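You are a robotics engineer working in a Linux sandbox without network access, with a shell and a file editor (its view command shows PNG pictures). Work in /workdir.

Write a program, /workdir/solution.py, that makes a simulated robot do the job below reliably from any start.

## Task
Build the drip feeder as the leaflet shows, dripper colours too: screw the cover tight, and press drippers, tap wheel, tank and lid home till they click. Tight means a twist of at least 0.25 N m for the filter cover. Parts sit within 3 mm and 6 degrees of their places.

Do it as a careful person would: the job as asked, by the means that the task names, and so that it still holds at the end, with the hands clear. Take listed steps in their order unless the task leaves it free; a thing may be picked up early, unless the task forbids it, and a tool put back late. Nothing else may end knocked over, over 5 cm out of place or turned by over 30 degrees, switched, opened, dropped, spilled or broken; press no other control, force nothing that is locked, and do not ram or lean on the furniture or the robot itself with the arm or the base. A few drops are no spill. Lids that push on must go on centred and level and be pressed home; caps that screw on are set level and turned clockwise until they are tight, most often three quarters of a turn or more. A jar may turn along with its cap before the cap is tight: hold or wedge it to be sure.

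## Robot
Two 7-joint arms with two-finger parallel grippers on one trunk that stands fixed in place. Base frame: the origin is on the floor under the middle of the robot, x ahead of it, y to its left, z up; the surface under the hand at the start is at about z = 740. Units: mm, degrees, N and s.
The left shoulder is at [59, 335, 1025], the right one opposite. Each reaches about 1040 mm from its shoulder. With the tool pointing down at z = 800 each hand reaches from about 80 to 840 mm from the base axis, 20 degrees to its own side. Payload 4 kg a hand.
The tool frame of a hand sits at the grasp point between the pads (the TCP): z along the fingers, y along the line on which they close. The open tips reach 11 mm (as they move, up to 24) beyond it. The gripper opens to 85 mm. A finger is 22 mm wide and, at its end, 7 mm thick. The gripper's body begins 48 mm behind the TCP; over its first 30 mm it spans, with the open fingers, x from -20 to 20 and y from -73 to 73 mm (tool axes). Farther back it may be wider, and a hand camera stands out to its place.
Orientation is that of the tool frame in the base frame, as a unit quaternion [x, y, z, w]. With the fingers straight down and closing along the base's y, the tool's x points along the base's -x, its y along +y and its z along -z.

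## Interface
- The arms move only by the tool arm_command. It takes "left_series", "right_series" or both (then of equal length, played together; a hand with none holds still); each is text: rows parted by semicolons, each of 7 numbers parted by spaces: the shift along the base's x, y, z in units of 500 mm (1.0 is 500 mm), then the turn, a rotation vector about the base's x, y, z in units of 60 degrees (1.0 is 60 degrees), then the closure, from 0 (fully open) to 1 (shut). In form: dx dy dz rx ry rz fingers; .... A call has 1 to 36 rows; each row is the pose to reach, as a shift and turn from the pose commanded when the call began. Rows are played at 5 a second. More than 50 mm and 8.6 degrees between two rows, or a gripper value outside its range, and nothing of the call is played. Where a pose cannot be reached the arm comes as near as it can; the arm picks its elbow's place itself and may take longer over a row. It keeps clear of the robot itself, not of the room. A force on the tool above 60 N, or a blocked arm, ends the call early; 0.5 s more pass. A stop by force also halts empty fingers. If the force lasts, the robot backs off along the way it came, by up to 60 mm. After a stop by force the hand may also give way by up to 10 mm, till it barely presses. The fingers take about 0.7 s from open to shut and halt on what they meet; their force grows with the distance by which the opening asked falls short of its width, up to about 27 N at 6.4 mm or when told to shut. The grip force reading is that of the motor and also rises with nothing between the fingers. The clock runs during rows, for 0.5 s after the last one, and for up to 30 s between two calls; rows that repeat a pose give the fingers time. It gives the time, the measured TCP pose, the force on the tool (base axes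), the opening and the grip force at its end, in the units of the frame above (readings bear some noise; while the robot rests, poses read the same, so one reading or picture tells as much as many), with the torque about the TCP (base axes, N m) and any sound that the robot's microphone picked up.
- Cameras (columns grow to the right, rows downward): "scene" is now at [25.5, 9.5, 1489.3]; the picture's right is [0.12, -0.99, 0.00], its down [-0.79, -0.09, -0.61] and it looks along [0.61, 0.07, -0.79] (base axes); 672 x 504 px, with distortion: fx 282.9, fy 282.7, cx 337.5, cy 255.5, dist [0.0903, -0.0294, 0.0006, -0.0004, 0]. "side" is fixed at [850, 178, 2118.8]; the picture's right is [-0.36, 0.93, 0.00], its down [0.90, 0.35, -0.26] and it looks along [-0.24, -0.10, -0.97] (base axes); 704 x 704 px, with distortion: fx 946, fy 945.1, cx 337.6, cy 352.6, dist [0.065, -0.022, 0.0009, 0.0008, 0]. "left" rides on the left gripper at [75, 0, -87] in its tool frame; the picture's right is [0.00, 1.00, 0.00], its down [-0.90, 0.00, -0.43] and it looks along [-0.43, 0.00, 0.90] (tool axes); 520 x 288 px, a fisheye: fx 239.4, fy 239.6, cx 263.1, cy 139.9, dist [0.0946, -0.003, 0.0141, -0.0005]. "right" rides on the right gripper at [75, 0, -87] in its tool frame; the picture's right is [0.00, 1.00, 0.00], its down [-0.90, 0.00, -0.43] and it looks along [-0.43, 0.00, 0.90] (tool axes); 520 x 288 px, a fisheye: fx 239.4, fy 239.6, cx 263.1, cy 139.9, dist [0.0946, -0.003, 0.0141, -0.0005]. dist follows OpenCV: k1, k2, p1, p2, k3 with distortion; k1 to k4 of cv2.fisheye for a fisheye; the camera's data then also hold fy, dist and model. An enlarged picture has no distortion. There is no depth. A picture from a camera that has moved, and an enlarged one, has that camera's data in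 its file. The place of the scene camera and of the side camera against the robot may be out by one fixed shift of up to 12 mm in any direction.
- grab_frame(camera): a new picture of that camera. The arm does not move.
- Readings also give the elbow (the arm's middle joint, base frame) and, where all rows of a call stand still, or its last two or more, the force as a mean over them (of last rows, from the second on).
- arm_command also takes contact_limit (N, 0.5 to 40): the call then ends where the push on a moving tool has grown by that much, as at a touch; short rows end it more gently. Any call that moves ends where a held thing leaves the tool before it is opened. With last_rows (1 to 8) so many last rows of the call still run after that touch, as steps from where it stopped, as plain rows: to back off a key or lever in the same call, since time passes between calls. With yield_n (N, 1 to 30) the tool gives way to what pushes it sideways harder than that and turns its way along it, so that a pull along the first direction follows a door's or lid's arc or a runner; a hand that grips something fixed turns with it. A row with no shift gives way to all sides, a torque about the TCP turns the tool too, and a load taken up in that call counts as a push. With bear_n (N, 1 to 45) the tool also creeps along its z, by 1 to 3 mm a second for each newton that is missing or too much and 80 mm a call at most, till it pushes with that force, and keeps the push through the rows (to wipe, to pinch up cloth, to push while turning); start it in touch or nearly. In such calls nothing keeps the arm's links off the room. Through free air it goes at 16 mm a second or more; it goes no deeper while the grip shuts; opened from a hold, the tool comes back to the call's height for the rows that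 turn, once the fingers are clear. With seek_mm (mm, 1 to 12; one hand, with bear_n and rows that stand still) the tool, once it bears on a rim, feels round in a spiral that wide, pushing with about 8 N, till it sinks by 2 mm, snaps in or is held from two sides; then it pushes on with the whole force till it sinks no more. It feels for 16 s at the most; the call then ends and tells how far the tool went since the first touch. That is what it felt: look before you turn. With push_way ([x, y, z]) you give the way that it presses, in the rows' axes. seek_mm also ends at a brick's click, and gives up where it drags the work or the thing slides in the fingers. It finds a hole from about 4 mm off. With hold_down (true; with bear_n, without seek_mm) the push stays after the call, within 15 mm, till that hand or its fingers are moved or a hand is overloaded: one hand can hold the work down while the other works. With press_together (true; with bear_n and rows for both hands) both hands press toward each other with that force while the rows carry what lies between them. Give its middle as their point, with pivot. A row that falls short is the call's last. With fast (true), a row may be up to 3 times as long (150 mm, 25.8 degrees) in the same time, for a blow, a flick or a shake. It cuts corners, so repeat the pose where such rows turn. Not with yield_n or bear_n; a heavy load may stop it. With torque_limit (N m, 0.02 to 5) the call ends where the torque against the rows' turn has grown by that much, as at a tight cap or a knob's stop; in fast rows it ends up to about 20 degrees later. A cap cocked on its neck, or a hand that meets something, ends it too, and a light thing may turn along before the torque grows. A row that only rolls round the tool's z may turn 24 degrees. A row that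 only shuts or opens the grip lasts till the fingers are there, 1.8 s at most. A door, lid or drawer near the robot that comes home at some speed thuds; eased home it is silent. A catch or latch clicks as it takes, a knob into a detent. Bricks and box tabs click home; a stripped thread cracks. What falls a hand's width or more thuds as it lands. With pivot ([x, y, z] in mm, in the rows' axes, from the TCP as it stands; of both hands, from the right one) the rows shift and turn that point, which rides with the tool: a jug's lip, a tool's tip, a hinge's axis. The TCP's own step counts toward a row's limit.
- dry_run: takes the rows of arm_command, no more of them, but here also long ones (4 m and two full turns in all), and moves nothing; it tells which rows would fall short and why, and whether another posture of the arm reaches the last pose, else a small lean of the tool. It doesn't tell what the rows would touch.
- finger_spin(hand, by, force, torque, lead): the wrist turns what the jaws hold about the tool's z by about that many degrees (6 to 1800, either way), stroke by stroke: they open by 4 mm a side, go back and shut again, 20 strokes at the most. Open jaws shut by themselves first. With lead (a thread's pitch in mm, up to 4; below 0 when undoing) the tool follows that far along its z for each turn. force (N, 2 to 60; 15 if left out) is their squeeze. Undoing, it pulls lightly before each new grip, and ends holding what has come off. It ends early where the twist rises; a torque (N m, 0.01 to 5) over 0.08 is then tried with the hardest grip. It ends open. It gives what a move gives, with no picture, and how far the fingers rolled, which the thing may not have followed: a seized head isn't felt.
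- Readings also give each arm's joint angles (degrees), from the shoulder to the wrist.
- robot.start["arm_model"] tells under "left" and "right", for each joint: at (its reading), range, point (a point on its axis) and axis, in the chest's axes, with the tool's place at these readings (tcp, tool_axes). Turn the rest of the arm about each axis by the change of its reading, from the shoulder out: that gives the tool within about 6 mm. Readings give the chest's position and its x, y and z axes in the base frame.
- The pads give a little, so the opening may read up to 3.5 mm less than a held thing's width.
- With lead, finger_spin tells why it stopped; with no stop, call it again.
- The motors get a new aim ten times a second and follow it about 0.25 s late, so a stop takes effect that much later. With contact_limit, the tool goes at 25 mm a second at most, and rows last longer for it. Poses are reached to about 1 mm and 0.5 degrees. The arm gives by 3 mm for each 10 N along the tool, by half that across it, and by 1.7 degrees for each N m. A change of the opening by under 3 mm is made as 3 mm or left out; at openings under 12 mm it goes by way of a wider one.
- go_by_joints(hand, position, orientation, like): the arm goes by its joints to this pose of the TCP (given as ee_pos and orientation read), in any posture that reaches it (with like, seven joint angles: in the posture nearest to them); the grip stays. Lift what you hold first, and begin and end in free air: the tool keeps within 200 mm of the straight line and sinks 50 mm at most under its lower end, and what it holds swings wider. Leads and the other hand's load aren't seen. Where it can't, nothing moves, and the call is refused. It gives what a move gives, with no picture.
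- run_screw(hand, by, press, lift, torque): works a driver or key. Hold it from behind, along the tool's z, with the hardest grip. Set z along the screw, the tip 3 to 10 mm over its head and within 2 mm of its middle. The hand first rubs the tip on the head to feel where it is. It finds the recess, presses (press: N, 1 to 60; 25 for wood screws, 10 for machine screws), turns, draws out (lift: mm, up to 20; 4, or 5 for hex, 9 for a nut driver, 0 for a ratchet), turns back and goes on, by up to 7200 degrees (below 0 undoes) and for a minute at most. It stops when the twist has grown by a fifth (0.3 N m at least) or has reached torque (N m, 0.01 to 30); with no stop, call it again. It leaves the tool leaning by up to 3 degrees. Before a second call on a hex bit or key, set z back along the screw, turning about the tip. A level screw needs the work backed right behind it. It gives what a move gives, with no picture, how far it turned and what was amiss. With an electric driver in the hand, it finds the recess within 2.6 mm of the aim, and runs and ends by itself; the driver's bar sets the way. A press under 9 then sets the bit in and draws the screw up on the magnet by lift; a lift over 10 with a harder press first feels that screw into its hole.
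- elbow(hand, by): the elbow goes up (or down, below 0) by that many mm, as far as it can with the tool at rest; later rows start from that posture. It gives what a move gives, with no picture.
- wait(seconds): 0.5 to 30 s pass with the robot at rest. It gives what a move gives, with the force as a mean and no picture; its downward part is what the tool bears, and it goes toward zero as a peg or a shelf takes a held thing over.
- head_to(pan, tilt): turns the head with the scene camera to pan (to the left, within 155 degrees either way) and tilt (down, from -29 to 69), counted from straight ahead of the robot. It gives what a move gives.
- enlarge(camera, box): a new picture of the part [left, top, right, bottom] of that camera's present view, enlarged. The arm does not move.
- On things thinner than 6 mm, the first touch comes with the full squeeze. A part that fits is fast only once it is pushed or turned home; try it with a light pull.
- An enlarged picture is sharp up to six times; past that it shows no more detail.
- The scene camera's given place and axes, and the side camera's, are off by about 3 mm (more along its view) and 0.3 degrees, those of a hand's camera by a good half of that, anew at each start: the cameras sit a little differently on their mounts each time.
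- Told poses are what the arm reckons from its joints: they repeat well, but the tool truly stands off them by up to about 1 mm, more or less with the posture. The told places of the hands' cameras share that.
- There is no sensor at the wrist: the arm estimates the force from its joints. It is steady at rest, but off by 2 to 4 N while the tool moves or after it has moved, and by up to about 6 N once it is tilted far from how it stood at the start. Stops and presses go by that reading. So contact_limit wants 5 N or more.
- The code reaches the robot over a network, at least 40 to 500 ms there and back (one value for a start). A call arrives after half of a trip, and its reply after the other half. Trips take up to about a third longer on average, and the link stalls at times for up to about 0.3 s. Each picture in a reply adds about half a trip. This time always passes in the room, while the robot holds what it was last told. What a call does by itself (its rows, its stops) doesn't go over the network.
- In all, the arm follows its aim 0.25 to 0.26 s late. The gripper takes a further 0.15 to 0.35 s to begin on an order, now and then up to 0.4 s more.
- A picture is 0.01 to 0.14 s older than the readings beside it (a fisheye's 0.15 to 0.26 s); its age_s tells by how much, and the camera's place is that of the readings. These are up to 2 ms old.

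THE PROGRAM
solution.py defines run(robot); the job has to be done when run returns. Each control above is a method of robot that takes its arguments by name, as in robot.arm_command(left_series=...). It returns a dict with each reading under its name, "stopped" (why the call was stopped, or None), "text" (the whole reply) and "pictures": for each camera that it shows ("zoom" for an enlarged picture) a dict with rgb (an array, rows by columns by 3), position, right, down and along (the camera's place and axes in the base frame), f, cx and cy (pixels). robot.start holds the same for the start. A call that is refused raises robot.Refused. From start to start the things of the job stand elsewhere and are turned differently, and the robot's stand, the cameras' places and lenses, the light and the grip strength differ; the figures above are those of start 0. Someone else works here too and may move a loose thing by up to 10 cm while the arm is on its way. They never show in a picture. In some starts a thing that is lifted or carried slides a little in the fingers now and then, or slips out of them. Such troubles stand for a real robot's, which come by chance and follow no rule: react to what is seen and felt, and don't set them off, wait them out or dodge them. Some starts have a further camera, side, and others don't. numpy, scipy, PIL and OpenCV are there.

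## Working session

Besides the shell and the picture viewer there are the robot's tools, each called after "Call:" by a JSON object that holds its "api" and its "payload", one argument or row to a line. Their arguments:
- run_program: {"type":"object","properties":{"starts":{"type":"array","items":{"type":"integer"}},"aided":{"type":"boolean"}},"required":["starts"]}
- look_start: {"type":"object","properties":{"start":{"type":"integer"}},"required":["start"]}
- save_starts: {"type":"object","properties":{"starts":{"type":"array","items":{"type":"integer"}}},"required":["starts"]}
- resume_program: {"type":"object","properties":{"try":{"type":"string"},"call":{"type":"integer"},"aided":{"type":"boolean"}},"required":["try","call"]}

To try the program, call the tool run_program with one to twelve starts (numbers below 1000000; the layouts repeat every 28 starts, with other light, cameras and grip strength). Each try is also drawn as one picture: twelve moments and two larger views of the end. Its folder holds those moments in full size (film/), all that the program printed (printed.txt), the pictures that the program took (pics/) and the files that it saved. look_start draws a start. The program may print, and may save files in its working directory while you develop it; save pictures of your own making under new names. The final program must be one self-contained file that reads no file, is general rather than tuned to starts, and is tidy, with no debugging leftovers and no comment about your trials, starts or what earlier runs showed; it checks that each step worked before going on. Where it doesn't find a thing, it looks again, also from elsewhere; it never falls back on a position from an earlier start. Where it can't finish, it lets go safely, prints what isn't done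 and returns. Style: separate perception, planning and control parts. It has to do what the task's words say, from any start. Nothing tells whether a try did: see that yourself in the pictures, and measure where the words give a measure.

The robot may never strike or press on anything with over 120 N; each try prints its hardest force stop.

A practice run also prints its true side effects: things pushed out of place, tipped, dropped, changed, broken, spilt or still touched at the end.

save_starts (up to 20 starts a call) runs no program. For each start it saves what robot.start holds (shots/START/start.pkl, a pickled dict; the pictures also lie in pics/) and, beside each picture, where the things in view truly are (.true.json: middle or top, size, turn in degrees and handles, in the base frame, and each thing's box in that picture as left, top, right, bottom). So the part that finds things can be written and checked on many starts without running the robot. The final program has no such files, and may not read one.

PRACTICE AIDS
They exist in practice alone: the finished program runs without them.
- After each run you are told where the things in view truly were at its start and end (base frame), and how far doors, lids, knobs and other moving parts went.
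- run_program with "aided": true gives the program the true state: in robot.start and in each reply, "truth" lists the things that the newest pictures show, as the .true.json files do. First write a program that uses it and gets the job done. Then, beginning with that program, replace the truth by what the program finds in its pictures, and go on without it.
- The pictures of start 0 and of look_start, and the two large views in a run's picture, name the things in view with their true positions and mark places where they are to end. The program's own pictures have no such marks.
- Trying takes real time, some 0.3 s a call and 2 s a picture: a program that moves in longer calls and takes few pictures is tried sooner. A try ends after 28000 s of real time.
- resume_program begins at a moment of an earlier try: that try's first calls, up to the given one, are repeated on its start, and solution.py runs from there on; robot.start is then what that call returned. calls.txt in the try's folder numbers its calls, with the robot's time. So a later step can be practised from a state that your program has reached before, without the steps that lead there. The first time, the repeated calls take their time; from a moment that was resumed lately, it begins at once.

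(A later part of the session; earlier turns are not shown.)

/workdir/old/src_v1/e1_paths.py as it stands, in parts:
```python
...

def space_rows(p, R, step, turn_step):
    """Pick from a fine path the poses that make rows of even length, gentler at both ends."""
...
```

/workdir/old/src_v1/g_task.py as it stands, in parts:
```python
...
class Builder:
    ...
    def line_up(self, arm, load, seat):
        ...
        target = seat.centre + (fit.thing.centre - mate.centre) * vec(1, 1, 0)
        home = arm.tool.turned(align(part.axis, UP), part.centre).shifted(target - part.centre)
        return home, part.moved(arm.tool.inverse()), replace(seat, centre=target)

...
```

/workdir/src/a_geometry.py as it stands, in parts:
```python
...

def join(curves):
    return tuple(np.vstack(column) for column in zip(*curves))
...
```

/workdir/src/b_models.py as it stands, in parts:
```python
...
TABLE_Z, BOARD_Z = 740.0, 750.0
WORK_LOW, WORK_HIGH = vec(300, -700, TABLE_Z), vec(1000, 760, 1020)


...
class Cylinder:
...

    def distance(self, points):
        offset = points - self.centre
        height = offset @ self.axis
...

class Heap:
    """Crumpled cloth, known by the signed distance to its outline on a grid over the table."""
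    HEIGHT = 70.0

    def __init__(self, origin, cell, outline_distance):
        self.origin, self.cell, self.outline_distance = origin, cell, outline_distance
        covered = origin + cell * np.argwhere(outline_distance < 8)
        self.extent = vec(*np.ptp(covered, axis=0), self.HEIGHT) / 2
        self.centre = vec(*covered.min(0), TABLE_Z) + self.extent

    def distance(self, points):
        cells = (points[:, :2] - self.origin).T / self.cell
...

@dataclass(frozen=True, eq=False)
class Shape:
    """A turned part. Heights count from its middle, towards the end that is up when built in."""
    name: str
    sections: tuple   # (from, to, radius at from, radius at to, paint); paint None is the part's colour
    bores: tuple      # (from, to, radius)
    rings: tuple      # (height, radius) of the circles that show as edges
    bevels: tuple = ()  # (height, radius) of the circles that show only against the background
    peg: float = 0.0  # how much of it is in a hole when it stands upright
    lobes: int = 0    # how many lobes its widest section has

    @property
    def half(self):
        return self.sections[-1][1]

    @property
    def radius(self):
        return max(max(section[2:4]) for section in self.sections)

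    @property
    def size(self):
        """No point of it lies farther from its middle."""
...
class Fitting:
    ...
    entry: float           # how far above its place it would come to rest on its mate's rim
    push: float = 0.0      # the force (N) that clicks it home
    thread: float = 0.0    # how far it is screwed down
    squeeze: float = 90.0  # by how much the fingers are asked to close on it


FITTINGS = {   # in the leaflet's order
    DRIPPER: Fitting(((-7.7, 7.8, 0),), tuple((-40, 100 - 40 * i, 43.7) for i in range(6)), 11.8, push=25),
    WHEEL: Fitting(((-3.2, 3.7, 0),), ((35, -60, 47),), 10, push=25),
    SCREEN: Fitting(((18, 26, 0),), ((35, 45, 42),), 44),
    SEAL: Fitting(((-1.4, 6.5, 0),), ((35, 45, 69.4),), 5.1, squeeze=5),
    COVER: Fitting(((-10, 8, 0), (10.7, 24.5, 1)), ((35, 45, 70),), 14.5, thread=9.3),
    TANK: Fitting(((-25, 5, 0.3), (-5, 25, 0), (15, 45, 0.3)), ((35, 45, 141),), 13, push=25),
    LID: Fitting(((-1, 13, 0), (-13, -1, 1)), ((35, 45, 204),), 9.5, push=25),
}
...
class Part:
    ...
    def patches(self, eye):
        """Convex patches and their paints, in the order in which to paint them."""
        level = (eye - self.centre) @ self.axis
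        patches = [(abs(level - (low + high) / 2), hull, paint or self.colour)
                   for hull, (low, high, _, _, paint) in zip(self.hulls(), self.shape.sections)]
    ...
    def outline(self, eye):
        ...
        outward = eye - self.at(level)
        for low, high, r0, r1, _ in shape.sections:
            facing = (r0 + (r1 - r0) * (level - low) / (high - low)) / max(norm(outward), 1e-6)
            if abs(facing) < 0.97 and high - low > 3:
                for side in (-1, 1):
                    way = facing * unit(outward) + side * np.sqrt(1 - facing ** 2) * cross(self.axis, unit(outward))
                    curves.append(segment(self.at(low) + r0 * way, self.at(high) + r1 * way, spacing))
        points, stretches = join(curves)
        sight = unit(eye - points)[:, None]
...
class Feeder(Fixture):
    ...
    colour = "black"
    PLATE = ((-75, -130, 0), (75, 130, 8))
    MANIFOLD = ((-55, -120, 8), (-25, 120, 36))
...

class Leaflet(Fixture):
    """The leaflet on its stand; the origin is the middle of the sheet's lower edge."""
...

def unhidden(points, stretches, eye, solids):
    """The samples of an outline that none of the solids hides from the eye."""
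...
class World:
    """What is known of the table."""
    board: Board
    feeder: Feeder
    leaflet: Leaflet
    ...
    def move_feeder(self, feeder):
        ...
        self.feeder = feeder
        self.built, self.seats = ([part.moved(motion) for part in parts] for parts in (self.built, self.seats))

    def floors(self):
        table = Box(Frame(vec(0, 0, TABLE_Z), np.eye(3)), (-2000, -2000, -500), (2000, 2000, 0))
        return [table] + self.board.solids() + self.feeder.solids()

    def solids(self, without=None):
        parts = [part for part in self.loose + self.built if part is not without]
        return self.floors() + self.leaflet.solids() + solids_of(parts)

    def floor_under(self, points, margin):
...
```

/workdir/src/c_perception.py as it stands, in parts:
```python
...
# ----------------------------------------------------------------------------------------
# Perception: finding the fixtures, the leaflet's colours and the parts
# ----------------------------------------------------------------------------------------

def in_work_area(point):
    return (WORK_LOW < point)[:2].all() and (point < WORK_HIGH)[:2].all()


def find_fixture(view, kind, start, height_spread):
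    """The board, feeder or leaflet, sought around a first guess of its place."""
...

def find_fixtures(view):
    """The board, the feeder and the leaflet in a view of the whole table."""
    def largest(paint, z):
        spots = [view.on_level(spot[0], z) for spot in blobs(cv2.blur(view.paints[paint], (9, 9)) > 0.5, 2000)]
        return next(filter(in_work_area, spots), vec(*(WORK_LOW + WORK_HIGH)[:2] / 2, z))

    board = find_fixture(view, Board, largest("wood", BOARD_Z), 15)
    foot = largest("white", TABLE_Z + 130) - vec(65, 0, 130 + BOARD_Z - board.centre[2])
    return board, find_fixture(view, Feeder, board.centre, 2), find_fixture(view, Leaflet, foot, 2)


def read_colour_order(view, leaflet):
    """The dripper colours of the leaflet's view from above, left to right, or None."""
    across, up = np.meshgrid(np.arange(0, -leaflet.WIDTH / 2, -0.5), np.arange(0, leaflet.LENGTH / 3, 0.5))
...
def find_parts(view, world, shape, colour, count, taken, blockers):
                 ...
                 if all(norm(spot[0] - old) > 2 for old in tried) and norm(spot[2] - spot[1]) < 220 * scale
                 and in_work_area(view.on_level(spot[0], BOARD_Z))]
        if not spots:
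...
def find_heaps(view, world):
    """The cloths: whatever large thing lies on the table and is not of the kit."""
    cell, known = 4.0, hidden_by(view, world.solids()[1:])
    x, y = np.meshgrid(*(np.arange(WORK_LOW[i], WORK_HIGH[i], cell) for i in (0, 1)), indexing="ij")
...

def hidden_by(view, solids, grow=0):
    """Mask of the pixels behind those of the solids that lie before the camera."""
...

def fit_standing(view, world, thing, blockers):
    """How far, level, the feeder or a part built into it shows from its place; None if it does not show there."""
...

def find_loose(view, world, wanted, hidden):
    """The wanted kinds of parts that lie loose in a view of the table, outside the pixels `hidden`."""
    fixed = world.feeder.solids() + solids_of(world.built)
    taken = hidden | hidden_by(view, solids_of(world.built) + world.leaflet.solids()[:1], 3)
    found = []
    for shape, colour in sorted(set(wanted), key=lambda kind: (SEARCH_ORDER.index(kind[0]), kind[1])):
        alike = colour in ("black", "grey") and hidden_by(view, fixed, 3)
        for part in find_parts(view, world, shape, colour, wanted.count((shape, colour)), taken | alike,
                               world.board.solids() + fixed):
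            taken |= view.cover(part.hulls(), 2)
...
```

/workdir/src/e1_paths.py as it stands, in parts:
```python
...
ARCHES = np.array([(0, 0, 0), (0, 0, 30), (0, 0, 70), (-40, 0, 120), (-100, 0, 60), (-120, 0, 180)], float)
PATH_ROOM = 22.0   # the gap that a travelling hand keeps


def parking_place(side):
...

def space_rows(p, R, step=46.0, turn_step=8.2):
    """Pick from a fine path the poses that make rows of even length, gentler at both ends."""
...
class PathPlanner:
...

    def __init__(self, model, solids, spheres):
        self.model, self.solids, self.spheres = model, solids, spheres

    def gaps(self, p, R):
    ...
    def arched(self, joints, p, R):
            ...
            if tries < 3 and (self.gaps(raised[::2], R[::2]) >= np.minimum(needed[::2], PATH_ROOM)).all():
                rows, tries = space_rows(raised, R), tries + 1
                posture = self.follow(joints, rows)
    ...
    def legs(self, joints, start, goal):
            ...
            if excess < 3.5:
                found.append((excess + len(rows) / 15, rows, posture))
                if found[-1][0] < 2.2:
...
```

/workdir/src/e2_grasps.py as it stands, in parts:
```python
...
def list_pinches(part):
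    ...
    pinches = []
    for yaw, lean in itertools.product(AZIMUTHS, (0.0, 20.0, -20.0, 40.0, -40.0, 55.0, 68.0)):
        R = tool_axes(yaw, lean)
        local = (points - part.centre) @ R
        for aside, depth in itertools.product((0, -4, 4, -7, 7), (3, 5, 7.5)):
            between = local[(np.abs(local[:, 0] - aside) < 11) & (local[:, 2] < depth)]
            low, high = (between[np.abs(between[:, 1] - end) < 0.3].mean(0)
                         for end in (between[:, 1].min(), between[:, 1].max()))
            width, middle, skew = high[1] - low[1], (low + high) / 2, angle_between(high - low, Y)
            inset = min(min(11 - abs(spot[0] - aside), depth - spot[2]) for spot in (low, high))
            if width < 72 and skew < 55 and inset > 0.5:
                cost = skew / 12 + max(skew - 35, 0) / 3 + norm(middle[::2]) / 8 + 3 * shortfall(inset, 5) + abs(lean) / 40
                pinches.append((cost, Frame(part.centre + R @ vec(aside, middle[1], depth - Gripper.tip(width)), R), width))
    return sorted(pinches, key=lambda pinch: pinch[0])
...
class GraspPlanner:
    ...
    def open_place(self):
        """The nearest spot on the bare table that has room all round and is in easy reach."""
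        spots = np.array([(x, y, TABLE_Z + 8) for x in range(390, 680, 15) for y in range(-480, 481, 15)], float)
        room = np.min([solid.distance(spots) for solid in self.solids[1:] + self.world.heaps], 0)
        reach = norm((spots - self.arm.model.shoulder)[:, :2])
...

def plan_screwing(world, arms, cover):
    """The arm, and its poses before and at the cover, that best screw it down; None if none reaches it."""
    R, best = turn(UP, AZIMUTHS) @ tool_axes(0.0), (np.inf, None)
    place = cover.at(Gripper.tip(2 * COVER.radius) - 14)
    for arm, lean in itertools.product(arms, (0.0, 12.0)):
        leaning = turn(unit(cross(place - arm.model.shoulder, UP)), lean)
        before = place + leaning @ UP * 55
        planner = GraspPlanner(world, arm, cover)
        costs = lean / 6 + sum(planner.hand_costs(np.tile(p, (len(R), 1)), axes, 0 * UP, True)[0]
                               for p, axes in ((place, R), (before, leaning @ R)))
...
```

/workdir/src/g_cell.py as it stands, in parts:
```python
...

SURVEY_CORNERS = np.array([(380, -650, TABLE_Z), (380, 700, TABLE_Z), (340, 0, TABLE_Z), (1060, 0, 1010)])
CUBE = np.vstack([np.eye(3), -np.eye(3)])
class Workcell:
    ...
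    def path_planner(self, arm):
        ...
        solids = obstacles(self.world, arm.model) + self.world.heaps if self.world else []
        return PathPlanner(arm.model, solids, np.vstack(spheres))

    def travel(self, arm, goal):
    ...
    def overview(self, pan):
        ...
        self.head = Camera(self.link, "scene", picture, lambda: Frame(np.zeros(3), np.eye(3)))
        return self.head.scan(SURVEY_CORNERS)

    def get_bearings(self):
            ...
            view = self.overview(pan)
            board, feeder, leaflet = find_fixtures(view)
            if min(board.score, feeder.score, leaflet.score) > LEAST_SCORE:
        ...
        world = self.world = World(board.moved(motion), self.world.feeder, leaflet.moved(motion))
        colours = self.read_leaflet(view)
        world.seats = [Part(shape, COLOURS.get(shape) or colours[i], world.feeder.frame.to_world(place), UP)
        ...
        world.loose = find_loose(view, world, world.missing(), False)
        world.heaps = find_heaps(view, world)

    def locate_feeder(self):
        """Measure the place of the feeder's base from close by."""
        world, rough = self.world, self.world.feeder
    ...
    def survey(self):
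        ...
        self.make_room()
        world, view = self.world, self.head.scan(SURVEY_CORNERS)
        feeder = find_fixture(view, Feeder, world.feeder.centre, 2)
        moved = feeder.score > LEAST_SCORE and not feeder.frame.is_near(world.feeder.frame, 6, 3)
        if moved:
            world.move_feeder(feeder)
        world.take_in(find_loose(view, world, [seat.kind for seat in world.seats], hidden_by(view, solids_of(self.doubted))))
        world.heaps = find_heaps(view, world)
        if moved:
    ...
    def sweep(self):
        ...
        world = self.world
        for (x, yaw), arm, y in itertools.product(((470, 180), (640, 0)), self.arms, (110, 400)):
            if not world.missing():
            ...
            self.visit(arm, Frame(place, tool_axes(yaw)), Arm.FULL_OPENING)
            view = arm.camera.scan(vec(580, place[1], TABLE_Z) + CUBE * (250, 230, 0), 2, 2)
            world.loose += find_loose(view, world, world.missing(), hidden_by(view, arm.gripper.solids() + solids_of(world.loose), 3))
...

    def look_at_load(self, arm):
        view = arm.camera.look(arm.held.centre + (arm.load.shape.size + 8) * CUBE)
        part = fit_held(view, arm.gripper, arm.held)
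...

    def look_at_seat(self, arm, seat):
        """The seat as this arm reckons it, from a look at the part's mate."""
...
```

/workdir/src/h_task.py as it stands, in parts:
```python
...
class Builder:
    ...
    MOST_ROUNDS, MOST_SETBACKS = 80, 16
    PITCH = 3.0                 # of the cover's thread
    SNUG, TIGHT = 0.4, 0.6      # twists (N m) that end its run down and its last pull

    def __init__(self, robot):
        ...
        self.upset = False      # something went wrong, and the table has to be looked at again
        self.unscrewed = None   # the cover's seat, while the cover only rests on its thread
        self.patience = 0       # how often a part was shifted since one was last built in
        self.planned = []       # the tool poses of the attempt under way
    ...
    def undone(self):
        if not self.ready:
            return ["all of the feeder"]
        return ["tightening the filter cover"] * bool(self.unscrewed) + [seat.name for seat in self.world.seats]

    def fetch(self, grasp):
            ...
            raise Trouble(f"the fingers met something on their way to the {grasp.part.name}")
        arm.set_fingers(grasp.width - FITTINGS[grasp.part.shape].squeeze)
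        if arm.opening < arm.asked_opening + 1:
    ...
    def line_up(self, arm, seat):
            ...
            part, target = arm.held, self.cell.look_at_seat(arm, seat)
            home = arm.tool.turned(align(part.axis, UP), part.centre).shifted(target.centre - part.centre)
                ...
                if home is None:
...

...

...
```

View /workdir/tmp/m1.png

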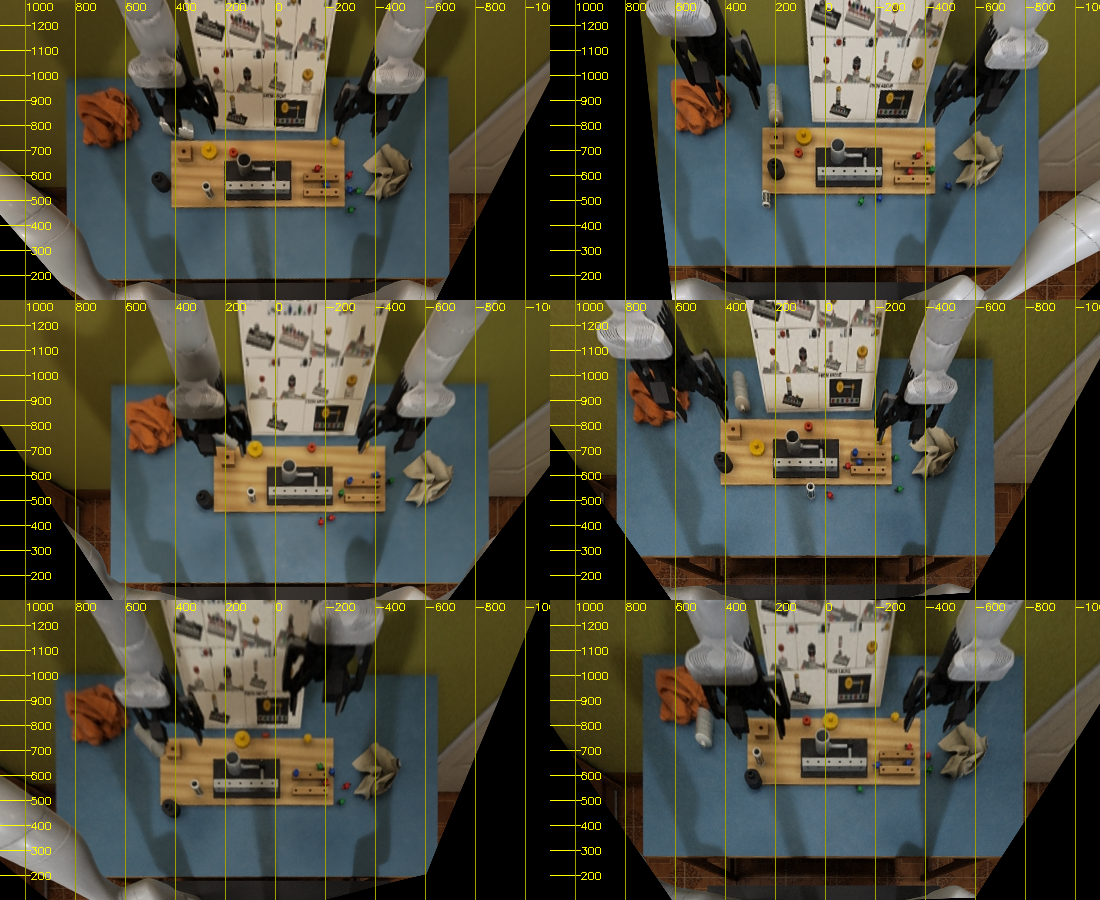

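```bash
cd /workdir
cat > tmp/e1.py <<'E'
import sys; sys.path.insert(0,'/workdir/tmp')
from ed import edit
edit('a_geometry.py',[("def join(curves):",'''def limbs(start, end, radii, eye, spacing):
    """The two lines that bound a rod or a cone as the eye sees it; none if it looks along it."""
    axis = unit(end - start)
    level = (eye - start) @ axis
    outward = eye - start - level * axis
    facing = (radii[0] + (radii[1] - radii[0]) * level / norm(end - start)) / max(norm(outward), 1e-6)
    if abs(facing) > 0.97:
        return []
    ways = [facing * unit(outward) + side * np.sqrt(1 - facing ** 2) * cross(axis, unit(outward)) for side in (-1, 1)]
    return [segment(start + radii[0] * way, end + radii[1] * way, spacing) for way in ways]


def join(curves):''')])
edit('b_models.py',[
("WORK_LOW, WORK_HIGH = vec(300, -700, TABLE_Z), vec(1000, 760, 1020)\n",""),
(("        level = (eye - self.centre) @ self.axis\n        outward = eye - self.at(level)","        points, stretches = join(curves)"),
"""        for low, high, r0, r1, _ in shape.sections:
            if high - low > 3:
                curves += limbs(self.at(low), self.at(high), (r0, r1), eye, spacing)
"""),
(("class Heap:","    def distance(self, points):\n        cells"),'''class Heap:
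    """Crumpled cloth, known by the signed distance to its outline on a grid over the table."""
    HEIGHT = 70.0

    def __init__(self, origin, cell, outline_distance):
        self.origin, self.cell, self.outline_distance = origin, cell, outline_distance
        covered = origin + cell * np.argwhere(outline_distance < 8)
        self.extent = vec(*np.ptp(covered, axis=0), self.HEIGHT) / 2
        self.centre = vec(*covered.min(0), TABLE_Z) + self.extent

'''),
(("    PLATE = ((-75","class Leaflet"),'''    PLATE = ((-75, -130, 0), (75, 130, 8.3))
    MANIFOLD = ((-55, -120, 8), (-25, 120, 36))
    HOLES = [(-40, 100 - 40 * i, 36) for i in range(6)]
    RODS = (   # (from, to, radius, paint): two pipes, the tap's post, its spindle and the filter bowl
        ((35, -48, 18), (35, 19, 18), 6, "white"), ((-25, -60, 18), (23, -60, 18), 6, "white"),
        ((35, -60, 8), (35, -60, 40), 12, "black"), ((35, -60, 40), (35, -60, 50), 4, "hollow"),
        ((35, 45, 8), (35, 45, 60), 26.1, "hollow"))
    RIMS = (((35, -60, 40), 12), ((35, -60, 50), 3), ((35, 45, 60), 26.1), ((35, 45, 60), 21.9))

    def solids(self):
        rods = [(*self.frame.to_world([start, end]), radius) for start, end, radius, _ in self.RODS]
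        return [self.box(self.PLATE), *(Cylinder((a + b) / 2, unit(b - a), norm(b - a) / 2, radius) for a, b, radius in rods),
                self.box(self.MANIFOLD)]

    def patches(self, eye):
        paints = "black", *(rod[3] for rod in self.RODS), "white"
        return [(solid.corners(), paint) for solid, paint in zip(self.solids(), paints)]

    def outline(self, eye):
        rounds = [(hole, 4.45) for hole in self.HOLES] + list(self.RIMS)
        curves = [circle(self.frame.to_world(centre), UP, radius, int(12 + radius)) for centre, radius in rounds]
        for start, end, radius, _ in self.RODS:
            curves += limbs(*self.frame.to_world([start, end]), (radius, radius), eye, 5)
        curves += self.box(self.PLATE).edges(12) + self.box(self.MANIFOLD).edges(8)
        return unhidden(*join(curves), eye, self.solids())


'''),
("def unhidden(",'''@dataclass
class Assembly:
    """The feeder with the parts that are built into it, as seen around the point `centre`."""
    feeder: Feeder
    parts: list
    centre: np.ndarray

    def moved(self, motion):
        return Assembly(self.feeder.moved(motion), [part.moved(motion) for part in self.parts], motion.to_world(self.centre))

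    def outline(self, eye):
        curves = [unhidden(*self.feeder.outline(eye), eye, solids_of(self.parts))]
        for part in self.parts:
            if part.shape not in (SCREEN, SEAL):
                points, stretches = part.outline(eye)
                others = self.feeder.solids() + solids_of(other for other in self.parts if other is not part)
                curves.append(unhidden(points[::3], 3 * stretches[::3], eye, others))
        return join(curves)


def unhidden('''),
('''    """What is known of the table."""
    board''','''    """What is known of the table."""
    table: np.ndarray   # the corners of its top
    board'''),
('''        self.built, self.seats = ([part.moved(motion) for part in parts] for parts in (self.built, self.seats))
''','''        for part in self.built + self.seats:
            part.centre, part.spoke = motion.to_world(part.centre), motion.R @ part.spoke
'''),
('''        return [table] + self.board.solids() + self.feeder.solids()

    def solids(self, without=None):
        parts = [part for part in self.loose + self.built if part is not without]
        return self.floors() + self.leaflet.solids() + solids_of(parts)
''','''        return [table] + self.board.solids() + self.feeder.solids() + solids_of(self.built)

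    def solids(self, without=None):
        return self.floors() + self.leaflet.solids() + solids_of(part for part in self.loose if part is not without)
'''),
("@dataclass\nclass World:",'''def inset(corners, point):
    """How far a point lies inside an outline on the table."""
    return cv2.pointPolygonTest(corners.astype(np.float32), tuple(map(float, point[:2])), True)


@dataclass
class World:'''),
])
edit('c_perception.py',[
(("def in_work_area","def find_fixture("),'''def level_grid(view):
    """The pixels that show a grid over the plane of the table's top."""
    x, y = np.meshgrid(*(np.arange(low, high, GRID_CELL) for low, high in zip(GRID_LOW, GRID_HIGH)), indexing="ij")
    points = np.stack([x, y, np.full(x.shape, TABLE_Z)], -1)
    return view.project(points), view.shows(points)


def find_table(view):
    """The corners of the table's top, as far as it shows."""
    pixels, shown = level_grid(view)
    labels, count = ndimage.label(ndimage.binary_opening((view.sample(view.paints["table"], pixels) > 0.5) & shown, iterations=4))
    large = np.flatnonzero(np.bincount(labels.ravel()) * GRID_CELL ** 2 > 150 ** 2)
    cells = np.argwhere(np.isin(labels, large[large > 0]))
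    return GRID_LOW + GRID_CELL * cv2.boxPoints(cv2.minAreaRect(cells.astype(np.int32)))


'''),
('''# Perception: finding the fixtures, the leaflet's colours and the parts
# ----------------------------------------------------------------------------------------
''','''# Perception: finding the fixtures, the leaflet's colours and the parts
# ----------------------------------------------------------------------------------------

GRID_LOW, GRID_HIGH, GRID_CELL = vec(120, -960), vec(1200, 960), 4.0

'''),
(("def find_fixtures(view):","def read_colour_order"),'''def find_fixtures(view):
    """The world of the table, the board, the feeder and the leaflet, from a view of the whole table."""
    def largest(paint, z):
        spots = [view.on_level(spot[0], z) for spot in blobs(cv2.blur(view.paints[paint], (9, 9)) > 0.5, 2000)]
        return next((spot for spot in spots if inset(table, spot) > 50), vec(*table.mean(0), z))

    table = find_table(view)
    board = find_fixture(view, Board, largest("wood", BOARD_Z), 15)
    foot = largest("white", TABLE_Z + 130) - vec(65, 0, 130 + BOARD_Z - board.centre[2])
    return World(table, board, find_fixture(view, Feeder, board.centre, 2), find_fixture(view, Leaflet, foot, 2))


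'''),
("and in_work_area(view.on_level(spot[0], BOARD_Z))]","and inset(world.table, view.on_level(spot[0], BOARD_Z)) > -15]"),
(("    cell, known = 4.0","def hidden_by"),'''    pixels, shown = level_grid(view)
    top = view.cover([np.c_[world.table, np.full(4, TABLE_Z)]]) & ~hidden_by(view, world.solids()[1:])
    fabric = (view.sample(sum(view.paints[paint] for paint in FABRICS) * top, pixels) > 0.5) & shown
    labels, count = ndimage.label(ndimage.binary_opening(ndimage.binary_closing(fabric, iterations=2), iterations=3))
    heaps = [ndimage.binary_fill_holes(labels == i + 1) for i in range(count)]
    depth = ndimage.distance_transform_edt
    return [Heap(GRID_LOW, GRID_CELL, GRID_CELL * (depth(~heap) - depth(heap)))
            for heap in heaps if heap.sum() * GRID_CELL ** 2 > 80 ** 2]


'''),
(("def fit_standing(","def find_loose("),'''def fit_feeder(view, world, point, blockers, slack):
    """The feeder as it stands now, at most about `slack` from where it was; None if it does not show there.

    The fit is truest around `point`.
    """
    def fitted(start, reach):
        return fit_edges(view, start, (3, 3, 1, 0, 0, 1), reach * view.scale(point), blockers)

    known = Assembly(world.feeder, world.built, point)
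    fit = fitted(known, 2)
    if fit.support < 0.55 and slack:
        shifts = circle(0, UP, slack, 8)[0]
        fit = max([fit] + [fitted(known.moved(Frame(shift, np.eye(3))), 3.5) for shift in shifts], key=lambda fit: fit.hit)
        fit = fitted(fit.thing, 2)
    return fit.thing.feeder if fit.hit > 120 and fit.support > 0.45 else None


def fit_upright(view, part, blockers):
    """A part that stands at its height but has some play, as it stands now; None if too little of it shows."""
    fit = fit_edges(view, part, (1.5, 1.5, 0.3, 0, 0, 0), 2 * view.scale(part.centre), blockers)
    return fit.thing if fit.hit > 50 and fit.support > 0.5 else None


def fit_seated(view, part, blockers):
    """A part as it sits at or near its place, or None if it does not show there."""
    scale = view.scale(part.centre)
    fits = [fit_edges(view, replace(part, centre=part.centre + rise * UP), (1, 1, 3, 3, 3, 0), 2 * scale, blockers)
            for rise in (0, 3, 6, 10)]
    best = max(fits, key=lambda fit: fit.hit * fit.support)
    return best.thing if best.support > 0.45 else None


'''),
('''    fixed = world.feeder.solids() + solids_of(world.built)
    taken = hidden | hidden_by(view, solids_of(world.built) + world.leaflet.solids()[:1], 3)
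''','''    taken = hidden | hidden_by(view, solids_of(world.built) + world.leaflet.solids()[:1], 3)
'''),
('''hidden_by(view, fixed, 3)
        for part in find_parts(view, world, shape, colour, wanted.count((shape, colour)), taken | alike,
                               world.board.solids() + fixed):''','''hidden_by(view, world.feeder.solids(), 3)
        for part in find_parts(view, world, shape, colour, wanted.count((shape, colour)), taken | alike, world.floors()[1:]):'''),
])
edit('e1_paths.py',[
("def space_rows(p, R, step=46.0, turn_step=8.2):","def space_rows(p, R, step, turn_step):"),
("PATH_ROOM = 22.0   # the gap that a travelling hand keeps\n","PATH_ROOM = 22.0   # the gap that a travelling hand keeps\nBRISK, GENTLE = (46.0, 8.2), (18.0, 6.0)   # shift and turn from row to row, of an empty and of a loaded hand\n"),
('''    def __init__(self, model, solids, spheres):
        self.model, self.solids, self.spheres = model, solids, spheres
''','''    def __init__(self, model, solids, spheres, pace):
        self.model, self.solids, self.spheres, self.pace = model, solids, spheres, pace
'''),
("space_rows(raised, R), tries","space_rows(raised, R, *self.pace), tries"),
("found.append((excess + len(rows) / 15, rows, posture))","found.append((excess + len(rows) * self.pace[1] / 120, rows, posture))"),
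])
edit('e2_grasps.py',[
('''    for yaw, lean in itertools.product(AZIMUTHS, (0.0, 20.0, -20.0, 40.0, -40.0, 55.0, 68.0)):
''','''    yaws = np.degrees(np.arctan2(part.axis[1], part.axis[0])) + np.arange(0.0, 360.0, 5.0)
    for yaw, lean in [*itertools.product(yaws, [0.0]), *itertools.product(yaws[::2], (20.0, -20.0, 40.0, -40.0, 55.0, 68.0))]:
'''),
('''itertools.product((0, -4, 4, -7, 7), (3, 5, 7.5)):
            between = local[(np.abs(local[:, 0] - aside) < 11) & (local[:, 2] < depth)]
''','''itertools.product((0, -4, 4, -7, 7), (-6.5, -5, 3, 5, 7.5)):
            between = local[(np.abs(local[:, 0] - aside) < 11) & (local[:, 2] < depth)]
            if not len(between):
                continue
'''),
('''            inset = min(min(11 - abs(spot[0] - aside), depth - spot[2]) for spot in (low, high))
            if width < 72 and skew < 55 and inset > 0.5:
                cost = skew / 12 + max(skew - 35, 0) / 3 + norm(middle[::2]) / 8 + 3 * shortfall(inset, 5) + abs(lean) / 40
''','''            overlap = min(min(11 - abs(spot[0] - aside), depth - spot[2]) for spot in (low, high))
            if 10 < width < 72 and skew < 55 and overlap > 1:
                cost = skew / 10 + max(skew - 18, 0) / 4 + norm(middle[::2]) / 8 + 3 * shortfall(overlap, 5) + abs(lean) / 40
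'''),
('''        spots = np.array([(x, y, TABLE_Z + 8) for x in range(390, 680, 15) for y in range(-480, 481, 15)], float)
''','''        spots = [(x, y, TABLE_Z + 8) for x in range(360, 720, 15) for y in range(-480, 481, 15)]
        spots = np.array([spot for spot in spots if inset(self.world.table, spot) > 140], float)
'''),
("def plan_screwing(",'''def plan_inspection(world, arm, point):
    """The best pose from which a hand's camera sees a point aslant."""
    R = turn(UP, AZIMUTHS) @ tool_axes(0.0, -25.0)
    p = point - 85 * R[:, :, 2]
    costs, _ = GraspPlanner(world, arm, None).hand_costs(p, R, 0 * UP, True)
    return Frame(p[costs.argmin()], R[costs.argmin()])


def plan_screwing('''),
("        planner = GraspPlanner(world, arm, cover)\n","        planner = GraspPlanner(world, arm, None)\n"),
])
edit('g_cell.py',[
("[(380, -650, TABLE_Z), (380, 700, TABLE_Z), (340, 0, TABLE_Z), (1060, 0, 1010)]","[(380, -760, TABLE_Z), (380, 760, TABLE_Z), (170, 0, TABLE_Z), (1060, 0, 1010)]"),
("np.vstack(spheres))\n","np.vstack(spheres), GENTLE if arm.load else BRISK)\n"),
("        return self.head.scan(SURVEY_CORNERS)","        return self.head.scan(SURVEY_CORNERS, 4, 2)"),
("world, view = self.world, self.head.scan(SURVEY_CORNERS)","world, view = self.world, self.head.scan(SURVEY_CORNERS, 4, 2)"),
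(("            board, feeder, leaflet = find_fixtures(view)","        colours = self.read_leaflet(view)"),'''            world = find_fixtures(view)
            if min(world.board.score, world.feeder.score, world.leaflet.score) > LEAST_SCORE:
                break
        else:
            raise Trouble("the board, the feeder's base or the leaflet is not to be seen")
        self.world, rough = world, world.feeder
        self.locate_feeder()
        self.head.correction = world.feeder.centre - rough.centre
        motion = Frame(self.head.correction, np.eye(3))
        view.frame, world.leaflet = motion @ view.frame, world.leaflet.moved(motion)
        world.board = Board(Frame(vec(*motion.to_world(world.board.centre)[:2], BOARD_Z), world.board.frame.R))
'''),
("        world.heaps = find_heaps(view, world)\n\n    def locate_feeder","        world.heaps = find_heaps(view, world)\n        self.sweep()\n\n    def locate_feeder"),
("world.feeder.frame, 6, 3)","world.feeder.frame, 5, 2)"),
("        if moved:\n            self.locate_feeder()\n","        if moved:\n            self.locate_feeder()\n        self.sweep()\n"),
("        for (x, yaw), arm, y in itertools.product(((470, 180), (640, 0)), self.arms, (110, 400)):","        for (x, yaw), arm, y in itertools.product(((470, 180), (640, 0), (370, 0)), self.arms, (130, 480)):"),
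("vec(580, place[1], TABLE_Z) + CUBE * (250, 230, 0), 2, 2)","arm.tool.to_world((-30, 0, 290) + CUBE * (220, 300, 0)), 2, 2)"),
(("    def look_at_seat(",None),'''    def track_feeder(self, arm, point):
        """The feeder's base is loose and creeps: find it anew, as this arm reckons it, most truly around a point."""
        blockers, found = arm.gripper.solids() + (arm.held.solids() if arm.load else []), False
        for span, slack in ((150, 7), (65, 0)):
            feeder = fit_feeder(arm.camera.look(point + span * CUBE), self.world, point, blockers, slack)
            if feeder is not None:
                self.world.move_feeder(feeder)
                found = True
        if not found:
            raise Trouble("the feeder is not where it was")

    def look_at_seat(self, arm, seat):
        """Where the middle of the held part is to go. The seal follows the screen, which has some play."""
        self.track_feeder(arm, seat.at(-seat.shape.half))
        if seat.shape is not SEAL:
            return seat.centre
        screen = self.world.built[-1]
        blockers = arm.gripper.solids() + arm.held.solids() + self.world.feeder.solids()
        screen = fit_upright(arm.camera.look(seat.centre + 40 * CUBE), screen, blockers) or screen
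        return vec(*screen.centre[:2], seat.centre[2])

    def inspect(self, arm, seat, rise=0.0):
        """Look aslant at a part that was let go, `rise` over its seat. Gives it as it sits, and whether that is right."""
        self.travel(arm, plan_inspection(self.world, arm, seat.at(seat.shape.half + rise)))
        self.track_feeder(arm, seat.centre)
        wanted = replace(seat, centre=seat.centre + rise * UP)
        view = arm.camera.look(wanted.centre + (seat.shape.size + 15) * CUBE)
        part = fit_seated(view, wanted, arm.gripper.solids() + self.world.floors())
        if part is None:
            return wanted, False
        offset = norm(cross(part.centre - wanted.centre, unit(part.centre - view.eye)))
        return part, offset < 2.7 and angle_between(part.axis, UP) < 5.5
'''),
])
E
python3 tmp/e1.py; pkill -f tmp/sim.py; tail -n +9 tmp/sim0.txt
```

```text
(no output)
```

```bash
cd /workdir; cat > tmp/e1.py <<'E'
import sys; sys.path.insert(0,'/workdir/tmp')
from ed import edit
edit('b_models.py',[
('''    push: float = 0.0      # the force (N) that clicks it home
    thread: float = 0.0    # how far it is screwed down
    squeeze: float = 90.0  # by how much the fingers are asked to close on it
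''','''    clicks: bool = False   # it is pressed home till it clicks
    thread: float = 0.0    # how far it is screwed down
    soft: bool = False     # it has to be held lightly to stay round
'''),
("11.8, push=25)","11.8, clicks=True)"),("10, push=25)","10, clicks=True)"),("13, push=25)","13, clicks=True)"),("9.5, push=25)","9.5, clicks=True)"),
("squeeze=5)","soft=True)"),
])
edit('g_cell.py',[
('''        blockers, found = arm.gripper.solids() + (arm.held.solids() if arm.load else []), False
''','''        blockers, found = arm.gripper.solids() + solids_of(self.world.loose + ([arm.held] if arm.load else [])), False
'''),
('''        part = fit_seated(view, wanted, arm.gripper.solids() + self.world.floors())
        if part is None:
            return wanted, False
        offset = norm(cross(part.centre - wanted.centre, unit(part.centre - view.eye)))
        return part, offset < 2.7 and angle_between(part.axis, UP) < 5.5
''','''        blockers = arm.gripper.solids() + self.world.floors()
        part = fit_seated(view, wanted, blockers)
        if part is None:
            return wanted, False
        if norm(cross(part.centre - wanted.centre, unit(part.centre - view.eye))) > 2.7 or angle_between(part.axis, UP) > 5.5:
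            return part, False
        return fit_upright(view, wanted, blockers) or wanted, True
'''),
])
edit('h_task.py',[
('''    PITCH = 3.0                 # of the cover's thread
''','''    PUSHES = (12, 18, 25, 34)   # forces (N) that are tried in turn till a part clicks
    PITCH = 3.0                 # of the cover's thread
'''),
('''        self.unscrewed = None   # the cover's seat, while the cover only rests on its thread
''','''        self.on_thread = False  # the cover rests on its thread and has yet to be screwed down
'''),
('''        if not self.ready:
            return ["all of the feeder"]
        return ["tightening the filter cover"] * bool(self.unscrewed) + [seat.name for seat in self.world.seats]
''','''        return [seat.name for seat in self.world.seats] if self.ready else ["all of the feeder"]
'''),
("grasp.width - FITTINGS[grasp.part.shape].squeeze)","grasp.width - 5 if FITTINGS[grasp.part.shape].soft else 0)"),
('''            home = arm.tool.turned(align(part.axis, UP), part.centre).shifted(target.centre - part.centre)
''','''            home = arm.tool.turned(align(part.axis, UP), part.centre).shifted(target - part.centre)
'''),
("close=True).seating(home, target)","close=True).seating(home, replace(seat, centre=target))"),
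(("    def insert(","    def advance("),'''    def insert(self, arm, home, fitting):
        """Lower the held part into its seat and press it home if it is to click. Tells whether it got there."""
        def deep():
            return (arm.tool.p - home.p)[2] < fitting.thread + 3.5

        clicks = self.cell.link.clicks
        arm.move(home.shifted((fitting.thread - (6 if fitting.clicks else 2)) * UP), 2.5, contact_limit=6)
        if not deep() and not fitting.soft:
            arm.press(self.PUSHES[0], seek_mm=4)
        for force in self.PUSHES:
            if fitting.clicks and self.cell.link.clicks == clicks and (arm.tool.p - home.p)[2] < 6:
                arm.press(force)
        return self.cell.link.clicks > clicks if fitting.clicks else deep()

    def install(self, grasp):
        arm, seat, fitting = grasp.arm, grasp.seat, FITTINGS[grasp.seat.shape]
        hover = (fitting.entry + HOVER) * UP
        self.cell.travel(arm, grasp.goal.shifted(hover))
        for _ in range(3):
            home = self.line_up(arm, seat)
            if self.insert(arm, home, fitting):
                break
            arm.move(home.shifted(hover), 8)
        else:
            raise Trouble(f"the {seat.name} does not go home")
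        part = replace(seat, centre=seat.centre + fitting.thread * UP, spoke=arm.held.spoke)
        if fitting.clicks:
            self.tick_off(seat, part)
        else:
            self.world.loose.append(part)
        arm.release(grasp.width + 2 * FINGER_ROOM)
        self.cell.withdraw(arm)
        if not fitting.clicks:
            part = self.check_seated(arm, seat, fitting.thread)
            self.on_thread = bool(fitting.thread)
            if not self.on_thread:
                self.tick_off(seat, part)

    def check_seated(self, arm, seat, rise):
        """The part that was let go at this seat, as it sits there. It counts as loose until it is ticked off."""
        part, right = self.cell.inspect(arm, seat, rise)
        self.world.loose = [other for other in self.world.loose if other.shape is not seat.shape] + [part]
        if not right:
            raise Trouble(f"the {seat.name} does not sit right")
        return part

    def tick_off(self, seat, part):
        self.world.forget(part)
        self.world.seats.remove(seat)
        self.world.built.append(part)
        self.patience, self.cell.doubted, self.world.shunned = 0, [], []

    def screw_cover(self):
        """Screw the cover down. If it jams on the way, it is undone again, to be set on afresh."""
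        seat = self.world.seats[0]
        plan = plan_screwing(self.world, self.cell.arms, seat.at(FITTINGS[COVER].thread))
        if plan is None:
            raise Trouble("no hand reaches the filter cover from above")
        arm, before, there = plan
        self.planned, place = [before, there], seat.centre
        self.cell.visit(arm, before, 2 * COVER.radius + 18)
        self.cell.track_feeder(arm, seat.centre)
        before, there = before.shifted(seat.centre - place), there.shifted(seat.centre - place)
        if arm.move(there, 5, contact_limit=8) and norm(arm.tool.p - there.p) > 3:
            arm.move(before)
            raise Trouble("the fingers met something on their way to the filter cover")
        tight, turned = False, 0.0
        while not tight and turned < self.MOST_TURN - 10:
            rolled, snug = arm.spin(self.MOST_TURN - turned, self.SNUG, self.PITCH)
            tight, turned = snug and rolled < 10, turned + max(rolled, 30)
            if snug:
                arm.spin(20, self.TIGHT, self.PITCH)
        self.threaded += turned
        if tight and self.threaded < 180 * FITTINGS[COVER].thread / self.PITCH:
            arm.spin(-self.threaded - 90, 1.0, -self.PITCH)
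            arm.release(2 * COVER.radius + 18)
            self.on_thread, self.threaded = False, 0.0
        arm.move(before, 12)
        if not tight or not self.on_thread:
            raise Trouble("the filter cover does not screw down tight")
        self.tick_off(seat, self.check_seated(arm, seat, 0.0))
        self.on_thread = False

    def put_aside(self, arm):
        """Lay down in the open whatever a hand still holds."""
        if arm.load:
            self.cell.link.call("wait", seconds=1)
        if arm.holding:
            self.cell.look_at_load(arm, strict=False)
            goal, _ = GraspPlanner(self.world, arm, arm.held).laying(arm.tool, arm.joints, arm.opening)
            if goal is None:
                raise Trouble(f"there is no room to lay the {arm.load.name} down")
            self.planned = [goal]
            self.lay_down(arm, goal)
        arm.load = None

'''),
('''        if self.unscrewed:
            self.screw_cover()
            return
        self.cell.sweep()
''','''        if self.on_thread:
            self.screw_cover()
            return
'''),
('''    SNUG, TIGHT''','''    MOST_TURN = 1700.0          # degrees by which it is turned in one go
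    SNUG, TIGHT'''),
('''        self.patience = 0 ''','''        self.threaded = 0.0     # how far it has been turned
        self.patience = 0 '''),
])
edit('g_cell.py',[('''    def look_at_load(self, arm):
''','''    def look_at_load(self, arm, strict=True):
'''),('''        if part is None:
            raise Trouble(f"the {arm.load.name} is not to be made out in the fingers")
        arm.load = part.moved(arm.tool.inverse())
''','''        if part is not None:
            arm.load = part.moved(arm.tool.inverse())
        elif strict:
            raise Trouble(f"the {arm.load.name} is not to be made out in the fingers")
''')])
edit('e2_grasps.py',[('''def plan_screwing(world, arms, cover):
    """The arm, and its poses before and at the cover, that best screw it down; None if none reaches it."""''','''def plan_screwing(world, arms, middle):
    """The arm, and its poses before and at the cover with this middle, that best screw it down; None if none reaches it."""'''),
("    place = cover.at(Gripper.tip(2 * COVER.radius) - 14)\n","    place = middle + (Gripper.tip(2 * COVER.radius) - 14) * UP\n")])
edit('/workdir/tmp/dev.py',[
("plain(x.loose),plain(x.built))","plain(x.loose),plain(x.built),x.table)"),
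("lambda r,t,v: note('fixtures',*[f.score for f in r]))","lambda r,t,v: note('fixtures',r.board.score,r.feeder.score,r.leaflet.score,r.table.round().tolist()))"),
(("def _h(r,t,view,world,thing,blockers):","def _h(r,t,view,part,blockers):"),'''def _h(r,t,view,world,point,blockers,slack):
    f=_S['fit']; n=_save(view,'mate',[f.thing],blockers,world=world,point=point,gripper=_S['arm'].gripper,held=[_S['arm'].held] if _S['arm'].load else [])
    note(f' d{n} mate',r and (f.thing.centre-point,round(float(rotvec(r.frame.R@world.feeder.frame.R.T)[2]),1)),'hit',round(f.hit),'sup',f.support)
_hook('fit_feeder',_h)
def _h(r,t,view,part,blockers):
    f=_S['fit']; n=_save(view,'upright',[f.thing],blockers,part=part,gripper=_S['arm'].gripper)
    note(f' d{n} upright',part.name,r and r.centre-part.centre,'hit',round(f.hit),'sup',f.support,_true(f.thing))
_hook('fit_upright',_h)
'''),
("if isinstance(x,list): return","if isinstance(x,list): return"),
])
edit('/workdir/tmp/lib.py',[("return World(unplain(x[1])","return World(x[7] if len(x)>7 else table_of(x[1][1]),unplain(x[1])"),("def unplain(x):","def table_of(c): return c[:2]+np.array([(-410,-755),(390,-755),(390,755),(-410,755)],float)\ndef unplain(x):")])
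edit('/workdir/tmp/sim.py',[("    w=World(Board(","    w=World(table_of(vec(*g('plywood board')[0]['centre'])),Board("),
("C.look_at_load=lambda arm:None; C.look_at_seat=lambda arm,seat:seat; C.look_at_seated=lambda arm,seat:(0,0)","C.look_at_load=lambda arm,strict=1:None; C.look_at_seat=lambda arm,seat:seat.centre; C.track_feeder=lambda *a:None\n    def insp(arm,seat,rise): C.travel(arm,plan_inspection(W,arm,seat.at(seat.shape.half+rise))); return replace(seat,centre=seat.at(rise)),True\n    C.inspect=insp"),
("Arm.spin=lambda s,d,t,p:(0,True)","Arm.spin=lambda s,d,t,p:(1090*(d==1700),True)"),
("    def dry_run(s,**k)","    def wait(s,**k): return dict(text='')\n    def dry_run(s,**k)"),
("Pool(2).imap(","Pool(2).imap_unordered("),
])
E
python3 tmp/e1.py; ./mk.sh; export OMP_NUM_THREADS=1 OPENBLAS_NUM_THREADS=1; python3 tmp/s1.py 8 2>&1 | head -50
```

```text
8 red drR5
14 green R6
14 (via)
19 green R7
30 blue d~L1
33 blue dL5
41 red dr~R3
44 red drR6
44 (via)
50 blue d~R3
53 blue dR5
55 tap whR1
60 filterL3
64 orangeL2
65 filterL1
66 feed tL3
68 tank lL2
68 (via)
The drip feeder is built.
 8 69s rows 1523 red drR5 green R6 (via) green R7 blue d~L1 blue dL5 red dr~R3 red drR6 (via) blue d~R3 blue dR5 tap whR1 filterL3 orangeL2 filterL1 feed tL3 tank lL2 (via)
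```

```bash
cd /workdir; export OMP_NUM_THREADS=1 OPENBLAS_NUM_THREADS=1; cat > tmp/t20.py <<'E'
from lib import *
for d in dumps('014_start21','mate'):
    if not isinstance(d['thing'],Feeder): continue
    v,w,g=d['view'],d['world'],d['gripper']; t=time.time()
    bl=g.solids()+[Cylinder(g.tool.to_world((0,0,25)),UP,30 if len(w.built)==7 else 20,17 if len(w.built)>5 else 11)]
    pt=g.tool.to_world((0,0,25))*(1,1,0)+790*UP
    _f=fit_edges; L=[]
    def fit_edges(*a,**k): L.append(_f(*a,**k)); return L[-1]
    r=fit_feeder(v,w,pt,bl,7); fit_edges=_f
    T=[t for t in d['truth'] if t['name']=='feeder base']
    print(d['file'][-8:-4],len(w.built),round(v.scale(pt),1),r and (r.centre.round(1),rotvec(r.frame.R)[2].round(1)),len(L),round(L[-1].hit),round(L[-1].support,2),T and (T[0]['centre'],T[0]['yaw']),round(time.time()-t,1))
E
python3 tmp/t20.py
```

```text
Traceback (most recent call last):
  File "/workdir/tmp/t20.py", line 11, in <module>
    print(d['file'][-8:-4],len(w.built),round(v.scale(pt),1),r and (r.centre.round(1),rotvec(r.frame.R)[2].round(1)),len(L),round(L[-1].hit),round(L[-1].support,2),T and (T[0]['centre'],T[0]['yaw']),round(time.time()-t,1))
                                                                                                                                  ~^^^^
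IndexError: list index out of range
```

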